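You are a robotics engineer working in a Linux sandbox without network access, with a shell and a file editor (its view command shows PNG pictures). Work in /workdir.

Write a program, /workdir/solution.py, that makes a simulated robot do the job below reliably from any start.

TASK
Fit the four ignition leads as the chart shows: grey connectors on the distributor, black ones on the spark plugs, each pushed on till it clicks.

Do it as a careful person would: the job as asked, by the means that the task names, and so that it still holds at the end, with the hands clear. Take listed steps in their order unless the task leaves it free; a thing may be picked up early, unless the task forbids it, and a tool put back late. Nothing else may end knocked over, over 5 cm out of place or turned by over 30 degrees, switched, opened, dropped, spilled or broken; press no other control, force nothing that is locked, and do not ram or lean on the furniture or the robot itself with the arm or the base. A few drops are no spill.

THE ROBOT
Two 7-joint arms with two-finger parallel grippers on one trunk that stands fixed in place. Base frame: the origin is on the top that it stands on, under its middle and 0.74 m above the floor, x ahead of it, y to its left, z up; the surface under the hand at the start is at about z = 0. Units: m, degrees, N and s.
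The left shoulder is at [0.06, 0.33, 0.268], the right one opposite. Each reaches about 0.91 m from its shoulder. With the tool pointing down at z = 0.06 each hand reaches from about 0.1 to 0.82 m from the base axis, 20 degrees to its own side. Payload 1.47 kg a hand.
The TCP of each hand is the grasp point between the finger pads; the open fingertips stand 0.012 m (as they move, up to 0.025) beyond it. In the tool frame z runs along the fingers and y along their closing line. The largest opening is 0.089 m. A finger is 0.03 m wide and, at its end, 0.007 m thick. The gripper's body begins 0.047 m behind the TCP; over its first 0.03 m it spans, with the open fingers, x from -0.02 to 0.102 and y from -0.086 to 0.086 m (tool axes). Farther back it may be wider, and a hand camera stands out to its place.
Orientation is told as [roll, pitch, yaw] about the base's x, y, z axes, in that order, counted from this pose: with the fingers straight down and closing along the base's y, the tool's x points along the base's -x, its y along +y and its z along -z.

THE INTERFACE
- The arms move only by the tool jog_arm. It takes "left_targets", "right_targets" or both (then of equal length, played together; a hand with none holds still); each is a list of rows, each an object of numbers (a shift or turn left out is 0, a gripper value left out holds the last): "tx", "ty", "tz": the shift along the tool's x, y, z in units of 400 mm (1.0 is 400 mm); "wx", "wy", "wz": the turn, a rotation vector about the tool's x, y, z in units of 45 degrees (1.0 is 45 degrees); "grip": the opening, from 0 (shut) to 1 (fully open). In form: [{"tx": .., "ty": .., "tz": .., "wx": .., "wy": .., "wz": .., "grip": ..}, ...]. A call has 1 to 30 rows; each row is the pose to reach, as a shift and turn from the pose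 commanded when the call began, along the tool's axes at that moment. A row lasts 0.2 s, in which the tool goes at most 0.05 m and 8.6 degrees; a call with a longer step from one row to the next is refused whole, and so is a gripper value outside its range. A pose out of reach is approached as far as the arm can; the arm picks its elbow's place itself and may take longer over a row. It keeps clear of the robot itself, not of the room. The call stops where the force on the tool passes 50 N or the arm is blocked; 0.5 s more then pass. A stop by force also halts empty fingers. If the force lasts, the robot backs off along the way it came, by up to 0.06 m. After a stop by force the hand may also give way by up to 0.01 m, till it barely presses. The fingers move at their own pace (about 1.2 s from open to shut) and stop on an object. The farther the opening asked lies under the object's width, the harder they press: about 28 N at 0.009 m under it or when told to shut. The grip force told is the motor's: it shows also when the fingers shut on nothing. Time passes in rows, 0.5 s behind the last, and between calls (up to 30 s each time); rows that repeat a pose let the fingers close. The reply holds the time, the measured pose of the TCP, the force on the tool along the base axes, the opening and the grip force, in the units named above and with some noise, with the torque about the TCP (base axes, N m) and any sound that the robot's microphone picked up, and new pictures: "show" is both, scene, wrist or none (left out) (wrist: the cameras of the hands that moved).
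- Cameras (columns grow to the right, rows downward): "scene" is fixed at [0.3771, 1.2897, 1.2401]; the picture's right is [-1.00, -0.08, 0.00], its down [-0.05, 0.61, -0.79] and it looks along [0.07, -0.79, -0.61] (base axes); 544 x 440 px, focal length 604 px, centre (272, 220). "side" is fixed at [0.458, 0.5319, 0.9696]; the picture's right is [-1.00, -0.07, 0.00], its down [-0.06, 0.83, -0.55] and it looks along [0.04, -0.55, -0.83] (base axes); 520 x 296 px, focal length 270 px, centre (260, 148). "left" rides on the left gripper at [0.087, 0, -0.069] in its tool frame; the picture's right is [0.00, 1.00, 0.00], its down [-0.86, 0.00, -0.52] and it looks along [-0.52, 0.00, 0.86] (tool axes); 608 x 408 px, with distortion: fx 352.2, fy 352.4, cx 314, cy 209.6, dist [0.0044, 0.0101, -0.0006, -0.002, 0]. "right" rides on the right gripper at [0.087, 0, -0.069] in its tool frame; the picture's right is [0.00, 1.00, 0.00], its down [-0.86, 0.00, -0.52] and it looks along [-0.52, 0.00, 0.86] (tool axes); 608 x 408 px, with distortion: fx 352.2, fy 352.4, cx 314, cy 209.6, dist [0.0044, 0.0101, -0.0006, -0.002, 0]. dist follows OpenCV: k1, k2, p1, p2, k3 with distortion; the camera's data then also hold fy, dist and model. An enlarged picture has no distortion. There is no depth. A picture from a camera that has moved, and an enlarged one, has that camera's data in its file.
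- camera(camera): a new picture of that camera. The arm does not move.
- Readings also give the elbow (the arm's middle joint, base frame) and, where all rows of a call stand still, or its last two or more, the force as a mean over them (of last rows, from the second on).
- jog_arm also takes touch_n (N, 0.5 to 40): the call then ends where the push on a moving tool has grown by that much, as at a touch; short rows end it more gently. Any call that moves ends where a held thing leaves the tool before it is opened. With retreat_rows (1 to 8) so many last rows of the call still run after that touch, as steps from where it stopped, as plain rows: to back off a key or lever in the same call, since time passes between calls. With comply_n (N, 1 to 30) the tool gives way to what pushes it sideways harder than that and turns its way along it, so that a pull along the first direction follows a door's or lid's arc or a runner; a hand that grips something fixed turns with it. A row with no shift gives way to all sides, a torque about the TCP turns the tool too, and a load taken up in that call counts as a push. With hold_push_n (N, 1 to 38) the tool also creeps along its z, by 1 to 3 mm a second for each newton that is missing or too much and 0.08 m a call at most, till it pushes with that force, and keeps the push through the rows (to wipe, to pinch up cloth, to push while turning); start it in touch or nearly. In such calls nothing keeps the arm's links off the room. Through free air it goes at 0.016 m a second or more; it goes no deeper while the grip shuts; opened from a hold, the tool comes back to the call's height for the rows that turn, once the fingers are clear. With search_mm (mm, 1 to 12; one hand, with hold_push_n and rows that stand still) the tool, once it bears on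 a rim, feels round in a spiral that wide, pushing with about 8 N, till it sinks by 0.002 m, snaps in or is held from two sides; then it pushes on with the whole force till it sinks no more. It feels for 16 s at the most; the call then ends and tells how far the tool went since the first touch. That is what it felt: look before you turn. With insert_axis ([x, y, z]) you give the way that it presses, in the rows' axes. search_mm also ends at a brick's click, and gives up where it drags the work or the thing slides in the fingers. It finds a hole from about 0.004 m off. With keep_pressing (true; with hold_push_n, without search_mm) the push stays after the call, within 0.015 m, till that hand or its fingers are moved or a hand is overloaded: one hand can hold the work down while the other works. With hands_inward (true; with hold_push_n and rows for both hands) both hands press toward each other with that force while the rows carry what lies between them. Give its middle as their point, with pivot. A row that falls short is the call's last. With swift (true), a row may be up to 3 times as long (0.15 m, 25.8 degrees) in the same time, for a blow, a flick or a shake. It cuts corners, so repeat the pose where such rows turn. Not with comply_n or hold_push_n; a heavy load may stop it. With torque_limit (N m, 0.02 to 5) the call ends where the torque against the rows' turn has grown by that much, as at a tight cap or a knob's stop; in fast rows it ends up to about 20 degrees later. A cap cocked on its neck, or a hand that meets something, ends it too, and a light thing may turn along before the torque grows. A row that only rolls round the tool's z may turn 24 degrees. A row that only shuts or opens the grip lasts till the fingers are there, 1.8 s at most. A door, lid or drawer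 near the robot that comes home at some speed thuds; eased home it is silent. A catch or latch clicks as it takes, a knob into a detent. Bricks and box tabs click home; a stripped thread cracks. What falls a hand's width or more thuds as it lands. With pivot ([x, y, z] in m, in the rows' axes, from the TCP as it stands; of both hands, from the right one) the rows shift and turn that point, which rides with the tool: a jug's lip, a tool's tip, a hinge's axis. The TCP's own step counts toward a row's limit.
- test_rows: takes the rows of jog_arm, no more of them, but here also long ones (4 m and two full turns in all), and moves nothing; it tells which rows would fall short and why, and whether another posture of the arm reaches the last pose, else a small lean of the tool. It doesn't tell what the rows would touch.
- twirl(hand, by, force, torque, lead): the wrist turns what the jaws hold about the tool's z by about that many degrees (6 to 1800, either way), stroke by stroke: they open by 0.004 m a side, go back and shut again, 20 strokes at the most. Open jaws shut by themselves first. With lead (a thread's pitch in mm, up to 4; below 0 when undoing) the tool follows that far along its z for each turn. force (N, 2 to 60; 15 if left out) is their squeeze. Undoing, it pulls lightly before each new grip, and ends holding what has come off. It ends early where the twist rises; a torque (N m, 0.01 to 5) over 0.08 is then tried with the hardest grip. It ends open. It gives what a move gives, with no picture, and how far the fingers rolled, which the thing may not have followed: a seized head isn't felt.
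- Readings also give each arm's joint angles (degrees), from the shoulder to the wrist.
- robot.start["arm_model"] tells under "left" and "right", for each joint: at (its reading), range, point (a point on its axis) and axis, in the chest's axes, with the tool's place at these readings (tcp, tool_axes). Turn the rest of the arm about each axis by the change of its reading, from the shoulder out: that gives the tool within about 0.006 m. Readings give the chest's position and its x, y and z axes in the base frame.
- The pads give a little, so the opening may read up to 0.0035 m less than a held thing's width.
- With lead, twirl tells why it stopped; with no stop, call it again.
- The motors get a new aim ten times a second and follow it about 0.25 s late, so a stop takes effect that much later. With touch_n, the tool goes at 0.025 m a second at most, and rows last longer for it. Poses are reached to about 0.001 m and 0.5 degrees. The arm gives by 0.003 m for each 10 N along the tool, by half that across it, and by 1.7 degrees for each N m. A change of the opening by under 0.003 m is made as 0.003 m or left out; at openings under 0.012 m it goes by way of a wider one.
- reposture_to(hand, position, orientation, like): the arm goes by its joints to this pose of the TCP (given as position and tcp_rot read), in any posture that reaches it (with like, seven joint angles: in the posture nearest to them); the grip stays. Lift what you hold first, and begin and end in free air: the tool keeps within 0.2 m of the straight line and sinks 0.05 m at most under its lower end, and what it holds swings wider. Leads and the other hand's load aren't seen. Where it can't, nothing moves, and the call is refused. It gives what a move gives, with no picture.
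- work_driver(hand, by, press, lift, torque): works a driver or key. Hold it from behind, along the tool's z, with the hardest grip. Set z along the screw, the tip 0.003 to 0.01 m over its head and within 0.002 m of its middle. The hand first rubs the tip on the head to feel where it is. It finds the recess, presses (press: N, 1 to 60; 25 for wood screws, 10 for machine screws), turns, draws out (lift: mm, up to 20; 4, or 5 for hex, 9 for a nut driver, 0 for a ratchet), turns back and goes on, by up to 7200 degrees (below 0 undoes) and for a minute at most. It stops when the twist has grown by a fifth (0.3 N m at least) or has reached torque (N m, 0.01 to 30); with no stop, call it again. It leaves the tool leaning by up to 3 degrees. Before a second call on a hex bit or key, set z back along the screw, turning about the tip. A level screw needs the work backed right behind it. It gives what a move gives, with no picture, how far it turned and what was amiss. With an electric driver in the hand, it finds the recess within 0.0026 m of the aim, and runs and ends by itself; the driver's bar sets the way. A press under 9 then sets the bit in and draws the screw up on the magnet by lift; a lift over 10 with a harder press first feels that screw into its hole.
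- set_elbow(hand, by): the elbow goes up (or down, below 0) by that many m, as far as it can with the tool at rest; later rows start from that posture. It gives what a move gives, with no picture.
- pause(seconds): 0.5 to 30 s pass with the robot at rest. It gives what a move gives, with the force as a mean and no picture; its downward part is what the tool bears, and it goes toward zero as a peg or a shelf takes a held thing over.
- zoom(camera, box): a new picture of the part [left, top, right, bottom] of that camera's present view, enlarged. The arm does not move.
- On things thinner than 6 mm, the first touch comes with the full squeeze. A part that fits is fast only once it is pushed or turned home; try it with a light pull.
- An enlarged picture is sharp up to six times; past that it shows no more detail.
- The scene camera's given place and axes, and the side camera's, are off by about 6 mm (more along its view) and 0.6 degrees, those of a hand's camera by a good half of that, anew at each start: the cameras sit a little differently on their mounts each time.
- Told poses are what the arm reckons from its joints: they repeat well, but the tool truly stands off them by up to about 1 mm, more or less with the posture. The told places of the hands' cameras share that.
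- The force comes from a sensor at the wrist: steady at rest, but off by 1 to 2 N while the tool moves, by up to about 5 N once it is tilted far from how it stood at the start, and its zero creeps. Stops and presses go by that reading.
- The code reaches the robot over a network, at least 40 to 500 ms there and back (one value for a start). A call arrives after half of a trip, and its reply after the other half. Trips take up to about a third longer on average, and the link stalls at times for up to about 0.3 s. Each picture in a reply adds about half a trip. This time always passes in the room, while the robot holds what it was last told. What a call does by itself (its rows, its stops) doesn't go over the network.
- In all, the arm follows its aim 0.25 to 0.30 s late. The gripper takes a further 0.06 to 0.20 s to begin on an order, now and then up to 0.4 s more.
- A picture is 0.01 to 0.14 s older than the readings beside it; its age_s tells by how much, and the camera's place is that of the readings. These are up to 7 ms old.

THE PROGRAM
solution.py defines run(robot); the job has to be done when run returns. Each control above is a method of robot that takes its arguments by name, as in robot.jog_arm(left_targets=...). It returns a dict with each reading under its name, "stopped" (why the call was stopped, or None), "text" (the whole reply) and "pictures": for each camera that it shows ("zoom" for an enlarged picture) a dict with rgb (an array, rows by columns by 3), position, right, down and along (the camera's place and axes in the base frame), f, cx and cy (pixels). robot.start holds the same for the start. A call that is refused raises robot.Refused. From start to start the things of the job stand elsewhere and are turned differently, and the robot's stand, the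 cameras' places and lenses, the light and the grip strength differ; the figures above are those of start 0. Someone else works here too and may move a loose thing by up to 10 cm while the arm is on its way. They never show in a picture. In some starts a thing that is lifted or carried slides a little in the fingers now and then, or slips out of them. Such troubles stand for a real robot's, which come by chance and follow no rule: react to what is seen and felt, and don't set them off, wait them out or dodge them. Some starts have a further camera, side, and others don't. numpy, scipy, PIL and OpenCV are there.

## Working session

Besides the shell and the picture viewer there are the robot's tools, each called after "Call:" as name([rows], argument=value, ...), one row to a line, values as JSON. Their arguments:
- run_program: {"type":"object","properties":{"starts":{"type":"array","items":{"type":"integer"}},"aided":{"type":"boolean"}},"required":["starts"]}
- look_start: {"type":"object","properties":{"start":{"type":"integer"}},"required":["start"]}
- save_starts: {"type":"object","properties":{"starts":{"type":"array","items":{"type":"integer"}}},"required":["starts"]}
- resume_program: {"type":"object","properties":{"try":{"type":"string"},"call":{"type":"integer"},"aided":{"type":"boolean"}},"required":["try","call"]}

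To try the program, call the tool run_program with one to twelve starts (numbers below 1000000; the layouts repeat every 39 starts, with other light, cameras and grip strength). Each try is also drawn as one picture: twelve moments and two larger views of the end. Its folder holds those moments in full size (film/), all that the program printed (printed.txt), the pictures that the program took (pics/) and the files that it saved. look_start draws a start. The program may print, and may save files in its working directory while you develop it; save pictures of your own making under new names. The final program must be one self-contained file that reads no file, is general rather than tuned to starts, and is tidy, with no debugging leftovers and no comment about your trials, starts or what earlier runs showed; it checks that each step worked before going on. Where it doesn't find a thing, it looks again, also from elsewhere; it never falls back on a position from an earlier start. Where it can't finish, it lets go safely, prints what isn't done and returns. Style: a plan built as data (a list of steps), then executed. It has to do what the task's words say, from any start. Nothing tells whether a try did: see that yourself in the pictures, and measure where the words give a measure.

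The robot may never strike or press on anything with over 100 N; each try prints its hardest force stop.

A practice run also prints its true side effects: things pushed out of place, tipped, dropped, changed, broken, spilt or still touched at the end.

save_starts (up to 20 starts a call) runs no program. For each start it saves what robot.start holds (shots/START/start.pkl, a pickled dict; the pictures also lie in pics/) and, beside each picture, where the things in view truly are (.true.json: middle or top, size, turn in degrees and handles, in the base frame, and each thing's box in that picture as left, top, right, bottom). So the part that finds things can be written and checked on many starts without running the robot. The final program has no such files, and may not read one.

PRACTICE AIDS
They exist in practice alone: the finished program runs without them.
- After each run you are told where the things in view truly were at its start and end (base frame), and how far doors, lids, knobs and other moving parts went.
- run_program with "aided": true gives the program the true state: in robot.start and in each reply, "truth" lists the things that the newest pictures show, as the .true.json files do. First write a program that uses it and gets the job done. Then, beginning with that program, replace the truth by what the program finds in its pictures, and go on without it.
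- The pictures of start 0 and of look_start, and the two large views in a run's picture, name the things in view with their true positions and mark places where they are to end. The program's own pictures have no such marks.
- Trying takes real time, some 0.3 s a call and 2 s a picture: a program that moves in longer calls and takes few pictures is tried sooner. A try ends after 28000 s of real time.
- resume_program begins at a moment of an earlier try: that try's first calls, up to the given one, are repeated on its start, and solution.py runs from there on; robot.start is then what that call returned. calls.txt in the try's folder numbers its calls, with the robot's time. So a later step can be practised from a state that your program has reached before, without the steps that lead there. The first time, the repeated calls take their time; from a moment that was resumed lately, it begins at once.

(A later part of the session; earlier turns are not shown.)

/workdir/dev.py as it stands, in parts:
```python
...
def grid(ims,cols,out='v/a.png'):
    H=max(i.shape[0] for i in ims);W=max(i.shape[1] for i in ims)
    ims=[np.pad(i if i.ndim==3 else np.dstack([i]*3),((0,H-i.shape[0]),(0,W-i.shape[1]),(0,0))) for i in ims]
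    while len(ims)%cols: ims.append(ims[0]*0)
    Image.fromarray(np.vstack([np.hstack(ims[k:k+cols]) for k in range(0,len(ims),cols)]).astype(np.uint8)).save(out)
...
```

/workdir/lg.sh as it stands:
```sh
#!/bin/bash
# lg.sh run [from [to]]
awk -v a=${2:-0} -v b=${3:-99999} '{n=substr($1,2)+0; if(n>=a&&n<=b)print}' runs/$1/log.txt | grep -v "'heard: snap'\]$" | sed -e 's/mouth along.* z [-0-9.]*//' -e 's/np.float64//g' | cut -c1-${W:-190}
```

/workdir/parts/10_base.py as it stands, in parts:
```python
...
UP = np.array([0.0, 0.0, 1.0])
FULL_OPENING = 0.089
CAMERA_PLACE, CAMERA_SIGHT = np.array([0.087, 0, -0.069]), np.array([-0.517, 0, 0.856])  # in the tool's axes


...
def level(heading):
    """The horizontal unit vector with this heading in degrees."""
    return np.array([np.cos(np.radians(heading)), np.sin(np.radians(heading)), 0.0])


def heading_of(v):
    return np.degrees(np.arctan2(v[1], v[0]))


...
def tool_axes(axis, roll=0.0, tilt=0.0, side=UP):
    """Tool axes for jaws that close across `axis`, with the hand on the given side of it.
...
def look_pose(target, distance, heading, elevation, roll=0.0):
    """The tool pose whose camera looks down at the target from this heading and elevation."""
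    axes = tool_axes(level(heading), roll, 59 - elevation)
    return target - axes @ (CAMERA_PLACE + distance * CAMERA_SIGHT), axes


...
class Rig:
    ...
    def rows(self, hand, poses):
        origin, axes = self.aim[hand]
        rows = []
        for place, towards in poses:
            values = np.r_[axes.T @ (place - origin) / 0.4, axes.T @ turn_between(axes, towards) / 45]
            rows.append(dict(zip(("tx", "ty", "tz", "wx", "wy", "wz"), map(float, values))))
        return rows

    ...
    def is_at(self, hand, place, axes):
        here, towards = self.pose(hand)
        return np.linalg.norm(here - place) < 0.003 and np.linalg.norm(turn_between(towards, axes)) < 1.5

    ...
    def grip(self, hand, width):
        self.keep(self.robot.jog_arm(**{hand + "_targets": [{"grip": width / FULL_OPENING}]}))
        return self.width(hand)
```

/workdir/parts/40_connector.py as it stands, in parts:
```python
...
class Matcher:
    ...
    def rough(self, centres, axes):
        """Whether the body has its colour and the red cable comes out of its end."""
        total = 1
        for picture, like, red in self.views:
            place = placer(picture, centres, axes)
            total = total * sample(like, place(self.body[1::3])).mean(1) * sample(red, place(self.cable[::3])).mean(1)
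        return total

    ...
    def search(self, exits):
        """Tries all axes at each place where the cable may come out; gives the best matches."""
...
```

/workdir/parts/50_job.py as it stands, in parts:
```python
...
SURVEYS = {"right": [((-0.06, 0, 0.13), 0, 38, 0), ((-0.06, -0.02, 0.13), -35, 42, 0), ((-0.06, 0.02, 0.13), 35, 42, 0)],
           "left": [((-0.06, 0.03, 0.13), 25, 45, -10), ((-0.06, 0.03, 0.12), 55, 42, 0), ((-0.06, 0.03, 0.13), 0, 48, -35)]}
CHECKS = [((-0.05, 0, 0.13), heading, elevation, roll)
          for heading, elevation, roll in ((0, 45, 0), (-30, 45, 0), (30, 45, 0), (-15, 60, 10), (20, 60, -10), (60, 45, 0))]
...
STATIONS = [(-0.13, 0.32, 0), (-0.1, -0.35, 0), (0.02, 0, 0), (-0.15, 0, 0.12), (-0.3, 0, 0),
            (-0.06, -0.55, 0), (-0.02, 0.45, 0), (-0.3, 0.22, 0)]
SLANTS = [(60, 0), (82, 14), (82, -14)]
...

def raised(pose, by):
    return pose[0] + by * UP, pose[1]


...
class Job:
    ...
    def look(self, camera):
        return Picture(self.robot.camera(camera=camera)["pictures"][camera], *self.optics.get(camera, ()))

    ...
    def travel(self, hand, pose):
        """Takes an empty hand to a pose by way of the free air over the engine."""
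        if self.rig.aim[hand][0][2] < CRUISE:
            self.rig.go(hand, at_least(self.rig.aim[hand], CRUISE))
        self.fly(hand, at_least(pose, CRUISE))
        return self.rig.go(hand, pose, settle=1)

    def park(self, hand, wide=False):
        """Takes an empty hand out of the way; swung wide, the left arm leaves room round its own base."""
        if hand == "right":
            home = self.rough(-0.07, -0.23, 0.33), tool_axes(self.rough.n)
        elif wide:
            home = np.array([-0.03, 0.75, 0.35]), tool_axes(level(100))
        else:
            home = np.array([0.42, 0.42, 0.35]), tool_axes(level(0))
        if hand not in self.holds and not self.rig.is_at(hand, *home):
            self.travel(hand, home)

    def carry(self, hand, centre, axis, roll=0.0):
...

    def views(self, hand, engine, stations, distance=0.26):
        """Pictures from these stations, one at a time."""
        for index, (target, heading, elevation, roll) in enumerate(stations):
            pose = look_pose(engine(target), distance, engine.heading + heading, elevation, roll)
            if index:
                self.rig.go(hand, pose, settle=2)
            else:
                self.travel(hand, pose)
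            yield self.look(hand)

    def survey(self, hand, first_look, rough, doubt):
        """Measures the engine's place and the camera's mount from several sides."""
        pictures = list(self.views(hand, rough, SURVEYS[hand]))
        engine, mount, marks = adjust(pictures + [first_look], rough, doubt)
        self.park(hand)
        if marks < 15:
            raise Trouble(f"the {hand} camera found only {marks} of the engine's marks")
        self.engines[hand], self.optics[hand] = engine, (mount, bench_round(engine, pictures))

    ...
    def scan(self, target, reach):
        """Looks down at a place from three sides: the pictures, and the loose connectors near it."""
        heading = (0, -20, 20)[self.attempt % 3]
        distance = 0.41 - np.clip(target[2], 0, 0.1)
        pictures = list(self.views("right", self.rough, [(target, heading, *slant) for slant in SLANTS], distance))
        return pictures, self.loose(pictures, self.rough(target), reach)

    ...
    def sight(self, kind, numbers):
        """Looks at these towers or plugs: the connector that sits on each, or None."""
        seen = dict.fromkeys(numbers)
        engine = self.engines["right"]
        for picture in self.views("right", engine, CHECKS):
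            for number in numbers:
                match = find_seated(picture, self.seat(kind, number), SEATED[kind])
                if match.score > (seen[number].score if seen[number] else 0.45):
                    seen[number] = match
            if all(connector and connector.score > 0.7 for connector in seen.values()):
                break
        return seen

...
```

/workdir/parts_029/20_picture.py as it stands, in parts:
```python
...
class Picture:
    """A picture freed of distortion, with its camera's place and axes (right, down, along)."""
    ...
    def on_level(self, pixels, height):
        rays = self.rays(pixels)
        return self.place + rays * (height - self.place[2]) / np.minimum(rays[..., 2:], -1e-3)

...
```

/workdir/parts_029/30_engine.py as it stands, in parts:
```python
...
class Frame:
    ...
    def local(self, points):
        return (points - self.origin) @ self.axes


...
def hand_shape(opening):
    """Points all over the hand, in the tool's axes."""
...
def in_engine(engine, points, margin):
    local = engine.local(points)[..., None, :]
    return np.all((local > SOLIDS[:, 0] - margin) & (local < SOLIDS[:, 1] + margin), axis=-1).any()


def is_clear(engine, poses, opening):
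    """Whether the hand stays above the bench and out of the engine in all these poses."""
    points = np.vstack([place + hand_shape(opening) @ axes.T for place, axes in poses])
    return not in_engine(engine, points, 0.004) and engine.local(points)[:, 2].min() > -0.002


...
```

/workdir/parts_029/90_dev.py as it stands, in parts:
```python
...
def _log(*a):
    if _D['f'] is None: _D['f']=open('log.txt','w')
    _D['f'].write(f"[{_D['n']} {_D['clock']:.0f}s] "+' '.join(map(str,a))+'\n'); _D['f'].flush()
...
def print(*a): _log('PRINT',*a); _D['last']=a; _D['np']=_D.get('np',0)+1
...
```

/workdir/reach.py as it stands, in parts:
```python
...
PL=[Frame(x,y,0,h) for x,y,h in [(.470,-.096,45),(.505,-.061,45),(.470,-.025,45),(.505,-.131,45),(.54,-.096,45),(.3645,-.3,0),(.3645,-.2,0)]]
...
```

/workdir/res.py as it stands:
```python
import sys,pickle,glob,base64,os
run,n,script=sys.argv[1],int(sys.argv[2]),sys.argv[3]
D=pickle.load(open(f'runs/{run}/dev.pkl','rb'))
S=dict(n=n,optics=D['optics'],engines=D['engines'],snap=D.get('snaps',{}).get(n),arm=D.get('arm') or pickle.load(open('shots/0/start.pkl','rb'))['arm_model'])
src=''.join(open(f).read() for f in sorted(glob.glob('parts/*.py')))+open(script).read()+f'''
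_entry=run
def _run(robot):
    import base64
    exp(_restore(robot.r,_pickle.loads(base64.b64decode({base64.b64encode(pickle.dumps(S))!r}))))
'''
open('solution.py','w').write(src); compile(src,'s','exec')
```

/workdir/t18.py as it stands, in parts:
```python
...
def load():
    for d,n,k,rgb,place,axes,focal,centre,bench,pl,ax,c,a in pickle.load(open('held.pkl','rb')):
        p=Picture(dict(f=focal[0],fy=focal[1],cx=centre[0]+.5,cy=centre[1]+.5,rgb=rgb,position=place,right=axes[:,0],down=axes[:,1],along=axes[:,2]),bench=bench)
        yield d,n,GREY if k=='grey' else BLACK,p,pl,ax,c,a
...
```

View /workdir/v/a.png

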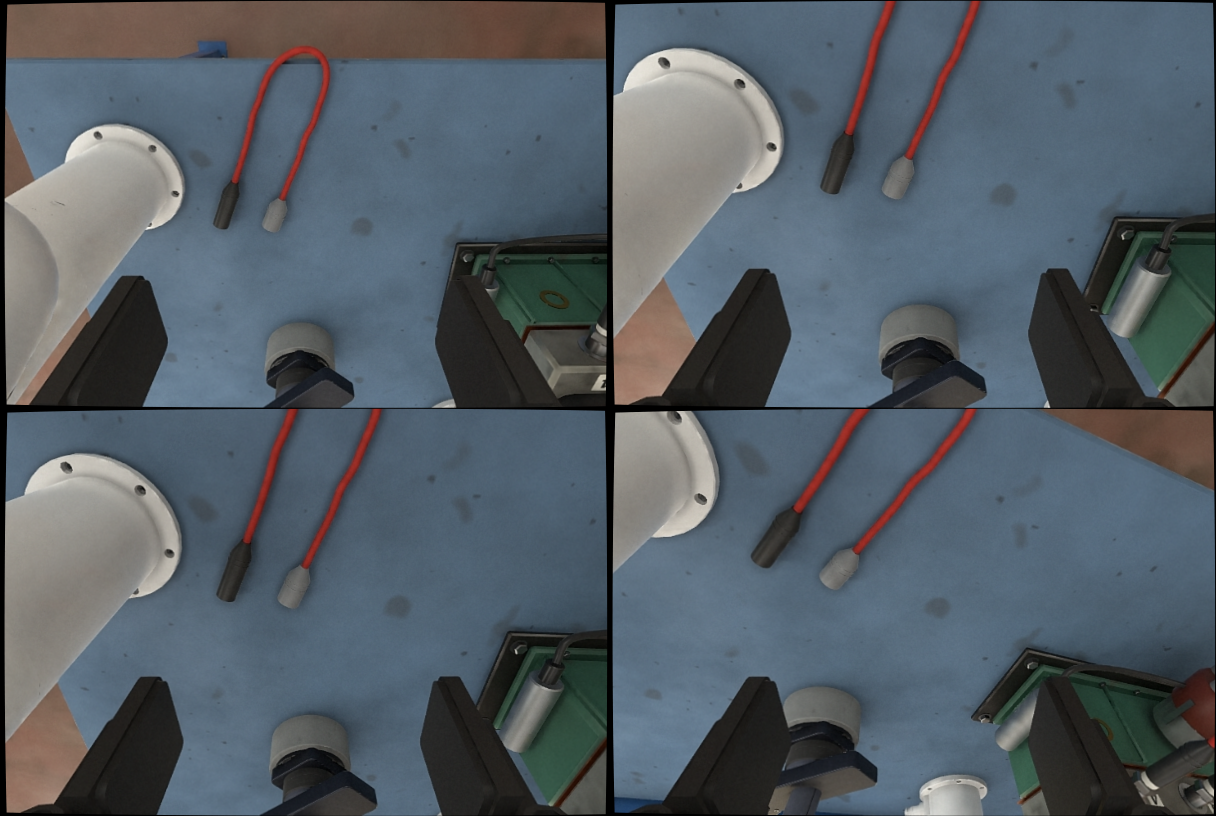

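```bash
cd /workdir && cat > x8.py <<'EOF'
def exp(j):
    B=np.array([.06,.33,0])
    j.rig.grip('right',FULL_OPENING); j.park('right')
    for bearing,dist,z in ((102,.43,.35),(102,.6,.35),(125,.6,.35),(145,.6,.35),(80,.6,.35)):
        j.travel('left',(B+dist*level(bearing)+z*UP,tool_axes(level(bearing))))
        _log('LEFT',bearing,dist,j.rig.reply['left_joint angles'],j.rig.reply['left_elbow'])
        for d in (-15,-40,-65):
            out=[]
            for zz in (.3,.2,.1,.03):
                A=tool_axes(level(45)); rows=[(B+.33*level(d)+.3*UP,A),(B+.33*level(d)+zz*UP,A),(B+.1*level(d)+zz*UP,A)]
                t=j.robot.r.test_rows(right_targets=j.rig.rows('right',rows))['text']; m=re.search(r'short by ([\d.]+)',t)
                out.append((m and round(.1+float(m[1]),3),'other' in t))
            _log('   ',d,out)
        j.look('scene')
EOF
python res.py 032_start168 60 x8.py; sed -n 40,64p runs/032_start168/calls.txt | tr '\n' ';'; ./lg.sh 032_start168 0 70 | cut -c1-100
```

```text
40 78.3 s jog_arm;41 80.1 s reposture_to;42 81.3 s jog_arm;43 81.6 s camera;44 83.7 s jog_arm;45 83.9 s camera;46 86.2 s jog_arm;47 86.4 s camera;48 95.2 s jog_arm;49 96.2 s jog_arm;50 96.5 s camera;51 98.6 s jog_arm;52 98.8 s camera;53 100.7 s jog_arm;54 100.9 s camera;55 107.2 s test_rows;56 107.5 s test_rows;57 107.7 s test_rows;58 108.0 s test_rows;59 110.0 s jog_arm;60 110.9 s jog_arm;61 112.8 s reposture_to;62 114.7 s jog_arm;63 118.2 s jog_arm;64 118.4 s camera;[19 35s] survey right [ 0.469 -0.096  0.   ] 45.29 (array([ 0.004,  0.   ,  0.003,  0.006,  0.001, -
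[29 52s] survey left [ 0.468 -0.096 -0.   ] 45.19 (array([-0.001,  0.002, -0.006,  0.   , -0.   , -0
[39 69s] scan [-0.13  0.32  0.  ] grey 0.86 at [-0.065  0.252  0.012] err 2.6mm 3.0deg | grey 0.85 a
[47 86s] scan [-0.06  0.25  0.01] grey 0.84 at [-0.066  0.253  0.01 ] err 0.4mm 0.9deg | black 1.04 
[47 86s] grasp 3 173 3.4
[47 86s] REFUSED reposture_to it found no way there; nothing moved
[48 95s]     jog_arm None ['right hand out of reach, approached as far as the arm can: row 4 (row 4:
[49 96s]     jog_arm None ['right hand out of reach, approached as far as the arm can: row 1 (row 1:
[53 101s]     jog_arm None ['right hand out of reach, approached as far as the arm can: row 4 (row 4
[54 101s] scan [-0.03  0.42  0.01] grey 0.89 at [-0.026  0.424  0.01 ] err 0.9mm 0.5deg | black 1.05
[55 101s]     test_rows None ['right hand would fall short: row 1, 2, 3 (row 1: the arm would meet t
[55 101s] grasp 3 298 3.4
[56 101s]     test_rows None ['right hand would fall short: row 1, 2 (row 1: the arm would meet the 
[57 101s]     test_rows None ['right hand would fall short: row 1, 2, 3 (row 1: the arm would meet t
[58 101s] grasp 7 292 (3.6, 'right', -6, 0.021, True, 'cable 1.00 at [-0.024  0.235  0.009]')
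[64 118s] confirm cable 0.80 at [-0.024  0.235  0.009]
[66 125s] closed right hold [-0.039 -0.    18.122] pitch 0.1 w 0.0057
[70 143s] presented right [63.1, -3.7, 18.6, 91.6, -18.8, 92.5, 90.7]
```

```bash
cd /workdir && python res.py 032_start168 31 x8.py
```

```text
(no output)
```

Call:
resume_program(try="032_start168", call=31)

```text
start 168: the program ran to its end; ended at 89 s after 76 calls; force stops 0; side effects: none; picture: runs/033_start168/film.png
truly, at the start (base frame, m): red ignition lead middle [0.811, -0.368, 0.005]; short grey connector middle [0.716, -0.411, 0.01], turned 99.0 degrees; long black connector middle [0.697, -0.357, 0.009], turned 99.0 degrees; red ignition lead middle [0.699, -0.232, 0.005]; short grey connector middle [0.612, -0.291, 0.01], turned 108.0 degrees; long black connector middle [0.585, -0.24, 0.009], turned 108.0 degrees; red ignition lead middle [0.324, 0.101, 0.005]; short grey connector middle [0.243, 0.035, 0.01], turned 113.0 degrees; long black connector middle [0.212, 0.083, 0.009], turned 114.0 degrees; red ignition lead middle [0.231, 0.25, 0.005]; short grey connector middle [0.149, 0.184, 0.01], turned 113.0 degrees; long black connector middle [0.118, 0.232, 0.009], turned 113.0 degrees
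truly, at the end (base frame, m): red ignition lead middle [0.811, -0.368, 0.005]; short grey connector middle [0.716, -0.411, 0.01], turned 99.0 degrees; long black connector middle [0.697, -0.357, 0.009], turned 99.0 degrees; red ignition lead middle [0.699, -0.232, 0.005]; short grey connector middle [0.612, -0.291, 0.01], turned 108.0 degrees; long black connector middle [0.585, -0.24, 0.009], turned 108.0 degrees; red ignition lead middle [0.324, 0.101, 0.005]; short grey connector middle [0.243, 0.035, 0.01], turned 113.0 degrees; long black connector middle [0.212, 0.083, 0.009], turned 114.0 degrees; red ignition lead middle [0.231, 0.25, 0.005]; short grey connector middle [0.149, 0.184, 0.01], turned 113.0 degrees; long black connector middle [0.118, 0.232, 0.009], turned 113.0 degrees; wiring chart middle [0.492, -0.641, 0.133], turned 131.0 degrees
None -1
```

```bash
cd /workdir; cut -c1-200 runs/033_start168/log.txt; ls runs/033_start168/pics | head -20
```

```text
[34 61s] LEFT 102 0.43 [-98.4, -9.3, -3.2, 106.9, -0.6, 82.6, 0.4] [0.0562, 0.334, 0.5659]
[34 61s]     -15 [(0.199, True), (0.209, True), (0.179, True), (0.166, True)]
[34 61s]     -40 [(0.212, True), (0.176, True), (0.158, True), (0.162, False)]
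[34 61s]     -65 [(0.155, True), (0.15, True), (0.145, False), (0.145, False)]
[37 67s] LEFT 102 0.6 [-101.5, 28.4, -0.8, 58.6, 0.4, 92.9, -0.3] [0.0218, 0.5107, 0.501]
[37 67s]     -15 [(0.175, True), (0.208, True), (0.176, True), (0.16, True)]
[37 67s]     -40 [(0.137, True), (0.173, True), (0.153, False), (0.162, False)]
[37 67s]     -65 [(0.117, True), (0.152, True), (0.145, False), (0.145, False)]
[40 74s] LEFT 125 0.6 [-122.7, 28.6, -3.6, 58.2, 1.6, 93.3, -0.9] [-0.0431, 0.485, 0.5001]
[40 74s]     -15 [(0.145, True), (0.185, True), (0.145, True), (0.149, False)]
[40 74s]     -40 [(0.119, True), (0.155, True), (0.153, False), (0.162, False)]
[40 74s]     -65 [(0.124, True), (0.158, True), (0.143, False), (0.145, False)]
[43 79s] LEFT 145 0.6 [-137.1, 28.8, -12.9, 58.5, 6.2, 93.2, -3.0] [-0.084, 0.4479, 0.4999]
[43 79s]     -15 [(0.129, True), (0.16, True), (0.139, False), (0.149, False)]
[43 79s]     -40 [(0.12, True), (0.153, True), (0.153, False), (0.162, False)]
[43 79s]     -65 [(0.129, True), (0.16, True), (0.143, False), (0.145, False)]
[46 86s] LEFT 80 0.6 [-79.6, 28.9, -0.6, 57.7, 0.3, 93.7, -0.2] [0.093, 0.5138, 0.4988]
[46 86s]     -15 [(0.201, True), (0.208, True), (0.186, True), (0.175, True)]
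[46 86s]     -40 [(0.17, True), (0.209, True), (0.175, True), (0.162, False)]
[46 86s]     -65 [(0.127, True), (0.148, True), (0.145, False), (0.145, False)]
058_scene.json
058_scene.png
074_scene.json
074_scene.png
090_scene.json
090_scene.png
106_scene.json
106_scene.png
122_scene.json
122_scene.png
```

```bash
cd /workdir && python - <<'EOF'
from dev import *
ims=[np.array(Image.open(f).convert('RGB')) for f in ['runs/033_start168/pics/106_scene.png']]
for s in (4,32,6): 
    f=sorted(glob.glob(f'shots/{s}/pics/*scene.png'))[0]; ims.append(np.array(Image.open(f).convert('RGB')))
grid(ims,2)
EOF
```

```text
(no output)
```

View /workdir/v/a.png

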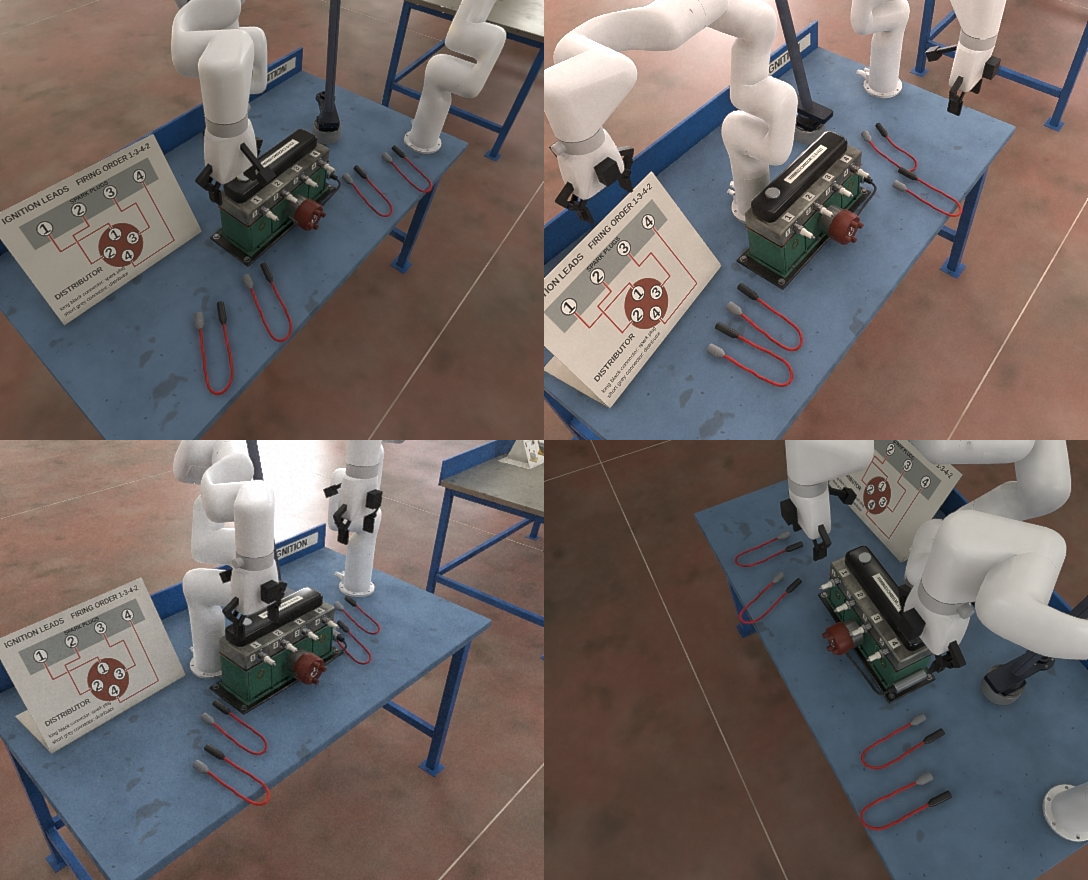

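```bash
cd /workdir && python - <<'EOF'
from dev import *
def P(f):
    c=json.load(open(f[:-3]+'json')); c['rgb']=np.array(Image.open(f).convert('RGB')); return Picture(c)
B=np.array([.06,.33,0])
def show(name,p,px,h):
    q=p.on_level(np.array(px,float),h); d=q-B; print(name,q.round(2),'dist',np.hypot(*d[:2]).round(2),'bearing',heading_of(d).round())
p=P('runs/033_start168/pics/106_scene.png')
show('168 foot near',p,(383,97),-.74); show('168 foot front',p,(493,158),-.74); show('own corner',p,(467,146),0)
p=P(sorted(glob.glob('shots/4/pics/*scene.png'))[0]); show('4 foot',p,(1062-544,133),-.74); show('4 foot2',p,(925-544,62),-.74); show('own corner',p,(1013-544,126),0)
p=P(sorted(glob.glob('shots/32/pics/*scene.png'))[0]); show('32 top corner',p,(443,482-440),0); show('32 foot',p,(430,585-440),-.74)
ims=[np.array(Image.open(sorted(glob.glob(f'shots/{s}/pics/*scene.png'))[0]).convert('RGB'))[::2,::2] for s in range(0,39,2)]
grid(ims,5)
EOF
```

```text
168 foot near [-1.39  0.64 -0.74] dist 1.48 bearing 168.0
168 foot front [-0.7   1.16 -0.74] dist 1.12 bearing 133.0
own corner [ 0.08  0.47 -0.  ] dist 0.14 bearing 83.0
4 foot [ 0.52  1.39 -0.74] dist 1.16 bearing 67.0
4 foot2 [-0.31  1.51 -0.74] dist 1.24 bearing 107.0
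own corner [0.51 0.39 0.  ] dist 0.45 bearing 7.0
32 top corner [-0.35  1.53  0.  ] dist 1.27 bearing 109.0
32 foot [-0.44  1.77 -0.74] dist 1.52 bearing 109.0
```

View /workdir/v/a.png

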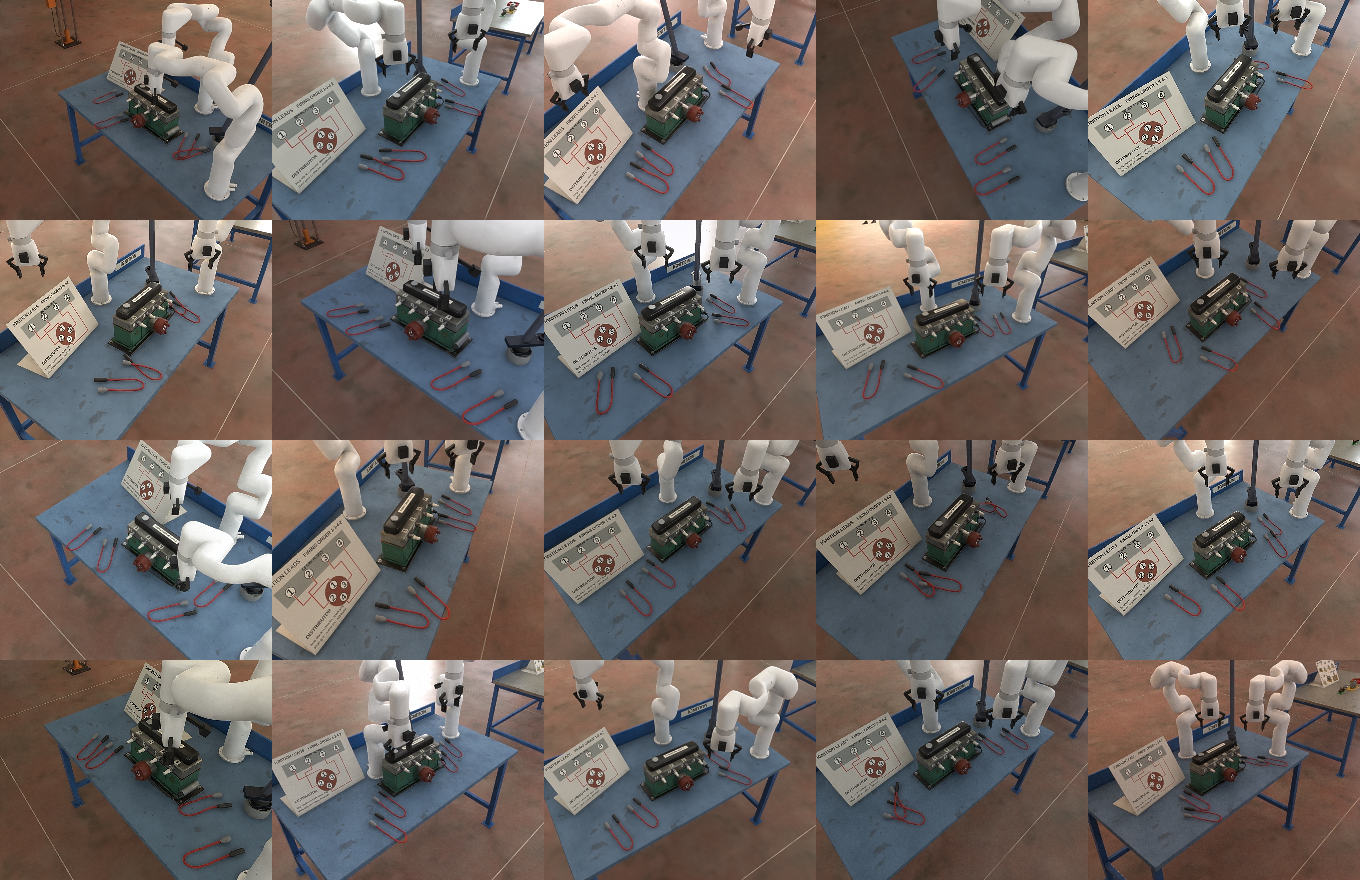

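```bash
cd /workdir && python - <<'EOF'
def rep(a,b):
    global s
    assert s.count(a)==1,(s.count(a),a); s=s.replace(a,b)
p='parts/10_base.py'; s=open(p).read()
rep('FULL_OPENING = 0.089\n','FULL_OPENING = 0.089\nLEFT_BASE = np.array([0.06, 0.33, 0.0])  # under the left shoulder\n')
open(p,'w').write(s)
p='parts/30_engine.py'; s=open(p).read()
rep('''def is_clear(engine, poses, opening):
    """Whether the hand stays above the bench and out of the engine in all these poses."""
    points = np.vstack([place + hand_shape(opening) @ axes.T for place, axes in poses])
    return not in_engine(engine, points, 0.004) and engine.local(points)[:, 2].min() > -0.002
''','''def hand_points(poses, opening):
    return np.vstack([place + hand_shape(opening) @ axes.T for place, axes in poses])


def off_left_arm(poses):
    """Whether the hand, even if it opens wide, stays off the left arm's column in all these poses."""
    return np.linalg.norm((hand_points(poses, FULL_OPENING) - LEFT_BASE)[:, :2], axis=1).min() > 0.085


def is_clear(engine, poses, opening):
    """Whether the hand stays above the bench, out of the engine and off the left arm in all these poses."""
    points = hand_points(poses, opening)
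    return not in_engine(engine, points, 0.004) and engine.local(points)[:, 2].min() > -0.002 and off_left_arm(poses)
''')
open(p,'w').write(s)
p='parts/50_job.py'; s=open(p).read()
rep('''            home = self.rough(-0.07, -0.23, 0.33), tool_axes(self.rough.n)
        elif wide:
            home = np.array([-0.03, 0.75, 0.35]), tool_axes(level(100))
        else:
            home = np.array([0.42, 0.42, 0.35]), tool_axes(level(0))
        if hand not in self.holds and not self.rig.is_at(hand, *home):
            self.travel(hand, home)
''','''            route = [(self.rough(-0.07, -0.23, 0.33), tool_axes(self.rough.n))]
        else:
            ahead, aside, behind = ((LEFT_BASE + reach * level(bearing) + 0.35 * UP, tool_axes(level(bearing)))
                                    for bearing, reach in ((14, 0.37), (100, 0.43), (145, 0.6)))
            is_wide = self.rig.aim[hand][0][0] < -0.1
            route = [aside] * int(wide != is_wide) + [behind if wide else ahead]
        if hand not in self.holds and not self.rig.is_at(hand, *route[-1]):
            for pose in route:
                self.travel(hand, pose)
''')
rep('''    def views(self, hand, engine, stations, distance=0.26):
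        """Pictures from these stations, one at a time."""
        for index, (target, heading, elevation, roll) in enumerate(stations):
            pose = look_pose(engine(target), distance, engine.heading + heading, elevation, roll)
            if index:
''','''    def views(self, hand, poses):
        """Pictures from these poses, one at a time."""
        for index, pose in enumerate(poses):
            if index:
''')
rep('self.views(hand, rough, SURVEYS[hand])','self.views(hand, view_poses(rough, SURVEYS[hand]))')
rep('''        distance = 0.41 - np.clip(target[2], 0, 0.1)
        pictures = list(self.views("right", self.rough, [(target, heading, *slant) for slant in SLANTS], distance))
''','''        poses = view_poses(self.rough, [(target, heading, *slant) for slant in SLANTS], 0.41 - np.clip(target[2], 0, 0.1))
        while not off_left_arm(poses):
            poses = [(place + 0.01 * level(-30), axes) for place, axes in poses]
        pictures = list(self.views("right", poses))
''')
rep('''        engine = self.engines["right"]
        for picture in self.views("right", engine, CHECKS):
''','''        for picture in self.views("right", view_poses(self.engines["right"], CHECKS)):
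''')
rep('''def raised(pose, by):''','''def view_poses(engine, views, distance=0.26):
    return [look_pose(engine(target), distance, engine.heading + heading, elevation, roll)
            for target, heading, elevation, roll in views]


def raised(pose, by):''')
open(p,'w').write(s)
EOF
cat > t33.py <<'EOF'
from reach import *
for E in PL:
    out=[]
    for t in STATIONS+[(-.03,.42,0),(-.015,.48,0),(-.17,.3,0),(-.1,.5,0)]:
        for h in (0,-20,20):
            P=view_poses(E,[(t,h,*s) for s in SLANTS],.41); k=0
            while not off_left_arm(P): P=[(p+.01*level(-30),a) for p,a in P]; k+=1
            if k: out.append(f"{t[:2]}/{h}:{k}")
    print(E.origin[:2],E.heading,' '.join(out))
EOF
python t33.py | cut -c1-400; ./build.sh
```

```text
[ 0.47  -0.096] 45 (-0.02, 0.45)/0:12 (-0.02, 0.45)/-20:16 (-0.02, 0.45)/20:9 (-0.03, 0.42)/0:8 (-0.03, 0.42)/-20:12 (-0.03, 0.42)/20:6 (-0.015, 0.48)/0:15 (-0.015, 0.48)/-20:20 (-0.015, 0.48)/20:12 (-0.1, 0.5)/0:13 (-0.1, 0.5)/-20:17 (-0.1, 0.5)/20:13
[ 0.505 -0.061] 45 (-0.02, 0.45)/0:14 (-0.02, 0.45)/-20:17 (-0.02, 0.45)/20:10 (-0.03, 0.42)/0:10 (-0.03, 0.42)/-20:14 (-0.03, 0.42)/20:7 (-0.015, 0.48)/0:17 (-0.015, 0.48)/-20:21 (-0.015, 0.48)/20:14 (-0.1, 0.5)/0:17 (-0.1, 0.5)/-20:21 (-0.1, 0.5)/20:14
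[ 0.47  -0.025] 45 (-0.13, 0.32)/-20:2 (-0.02, 0.45)/0:19 (-0.02, 0.45)/-20:23 (-0.02, 0.45)/20:16 (-0.03, 0.42)/0:16 (-0.03, 0.42)/-20:19 (-0.03, 0.42)/20:12 (-0.015, 0.48)/0:23 (-0.015, 0.48)/-20:26 (-0.015, 0.48)/20:19 (-0.1, 0.5)/0:22 (-0.1, 0.5)/-20:26 (-0.1, 0.5)/20:20
[ 0.505 -0.131] 45 (-0.02, 0.45)/0:6 (-0.02, 0.45)/-20:11 (-0.02, 0.45)/20:4 (-0.03, 0.42)/0:3 (-0.03, 0.42)/-20:7 (-0.03, 0.42)/20:1 (-0.015, 0.48)/0:10 (-0.015, 0.48)/-20:14 (-0.015, 0.48)/20:7 (-0.1, 0.5)/0:7 (-0.1, 0.5)/-20:10 (-0.1, 0.5)/20:7
[ 0.54  -0.096] 45 (-0.02, 0.45)/0:9 (-0.02, 0.45)/-20:12 (-0.02, 0.45)/20:5 (-0.03, 0.42)/0:4 (-0.03, 0.42)/-20:8 (-0.03, 0.42)/20:1 (-0.015, 0.48)/0:12 (-0.015, 0.48)/-20:15 (-0.015, 0.48)/20:8 (-0.1, 0.5)/0:11 (-0.1, 0.5)/-20:15 (-0.1, 0.5)/20:9
[ 0.364 -0.3  ] 0 (-0.1, 0.5)/0:4 (-0.1, 0.5)/20:8
[ 0.364 -0.2  ] 0 (-0.13, 0.32)/0:6 (-0.13, 0.32)/-20:1 (-0.13, 0.32)/20:2 (-0.03, 0.42)/20:2 (-0.17, 0.3)/0:6 (-0.17, 0.3)/-20:4 (-0.17, 0.3)/20:2 (-0.1, 0.5)/0:2 (-0.1, 0.5)/-20:2 (-0.1, 0.5)/20:9
```

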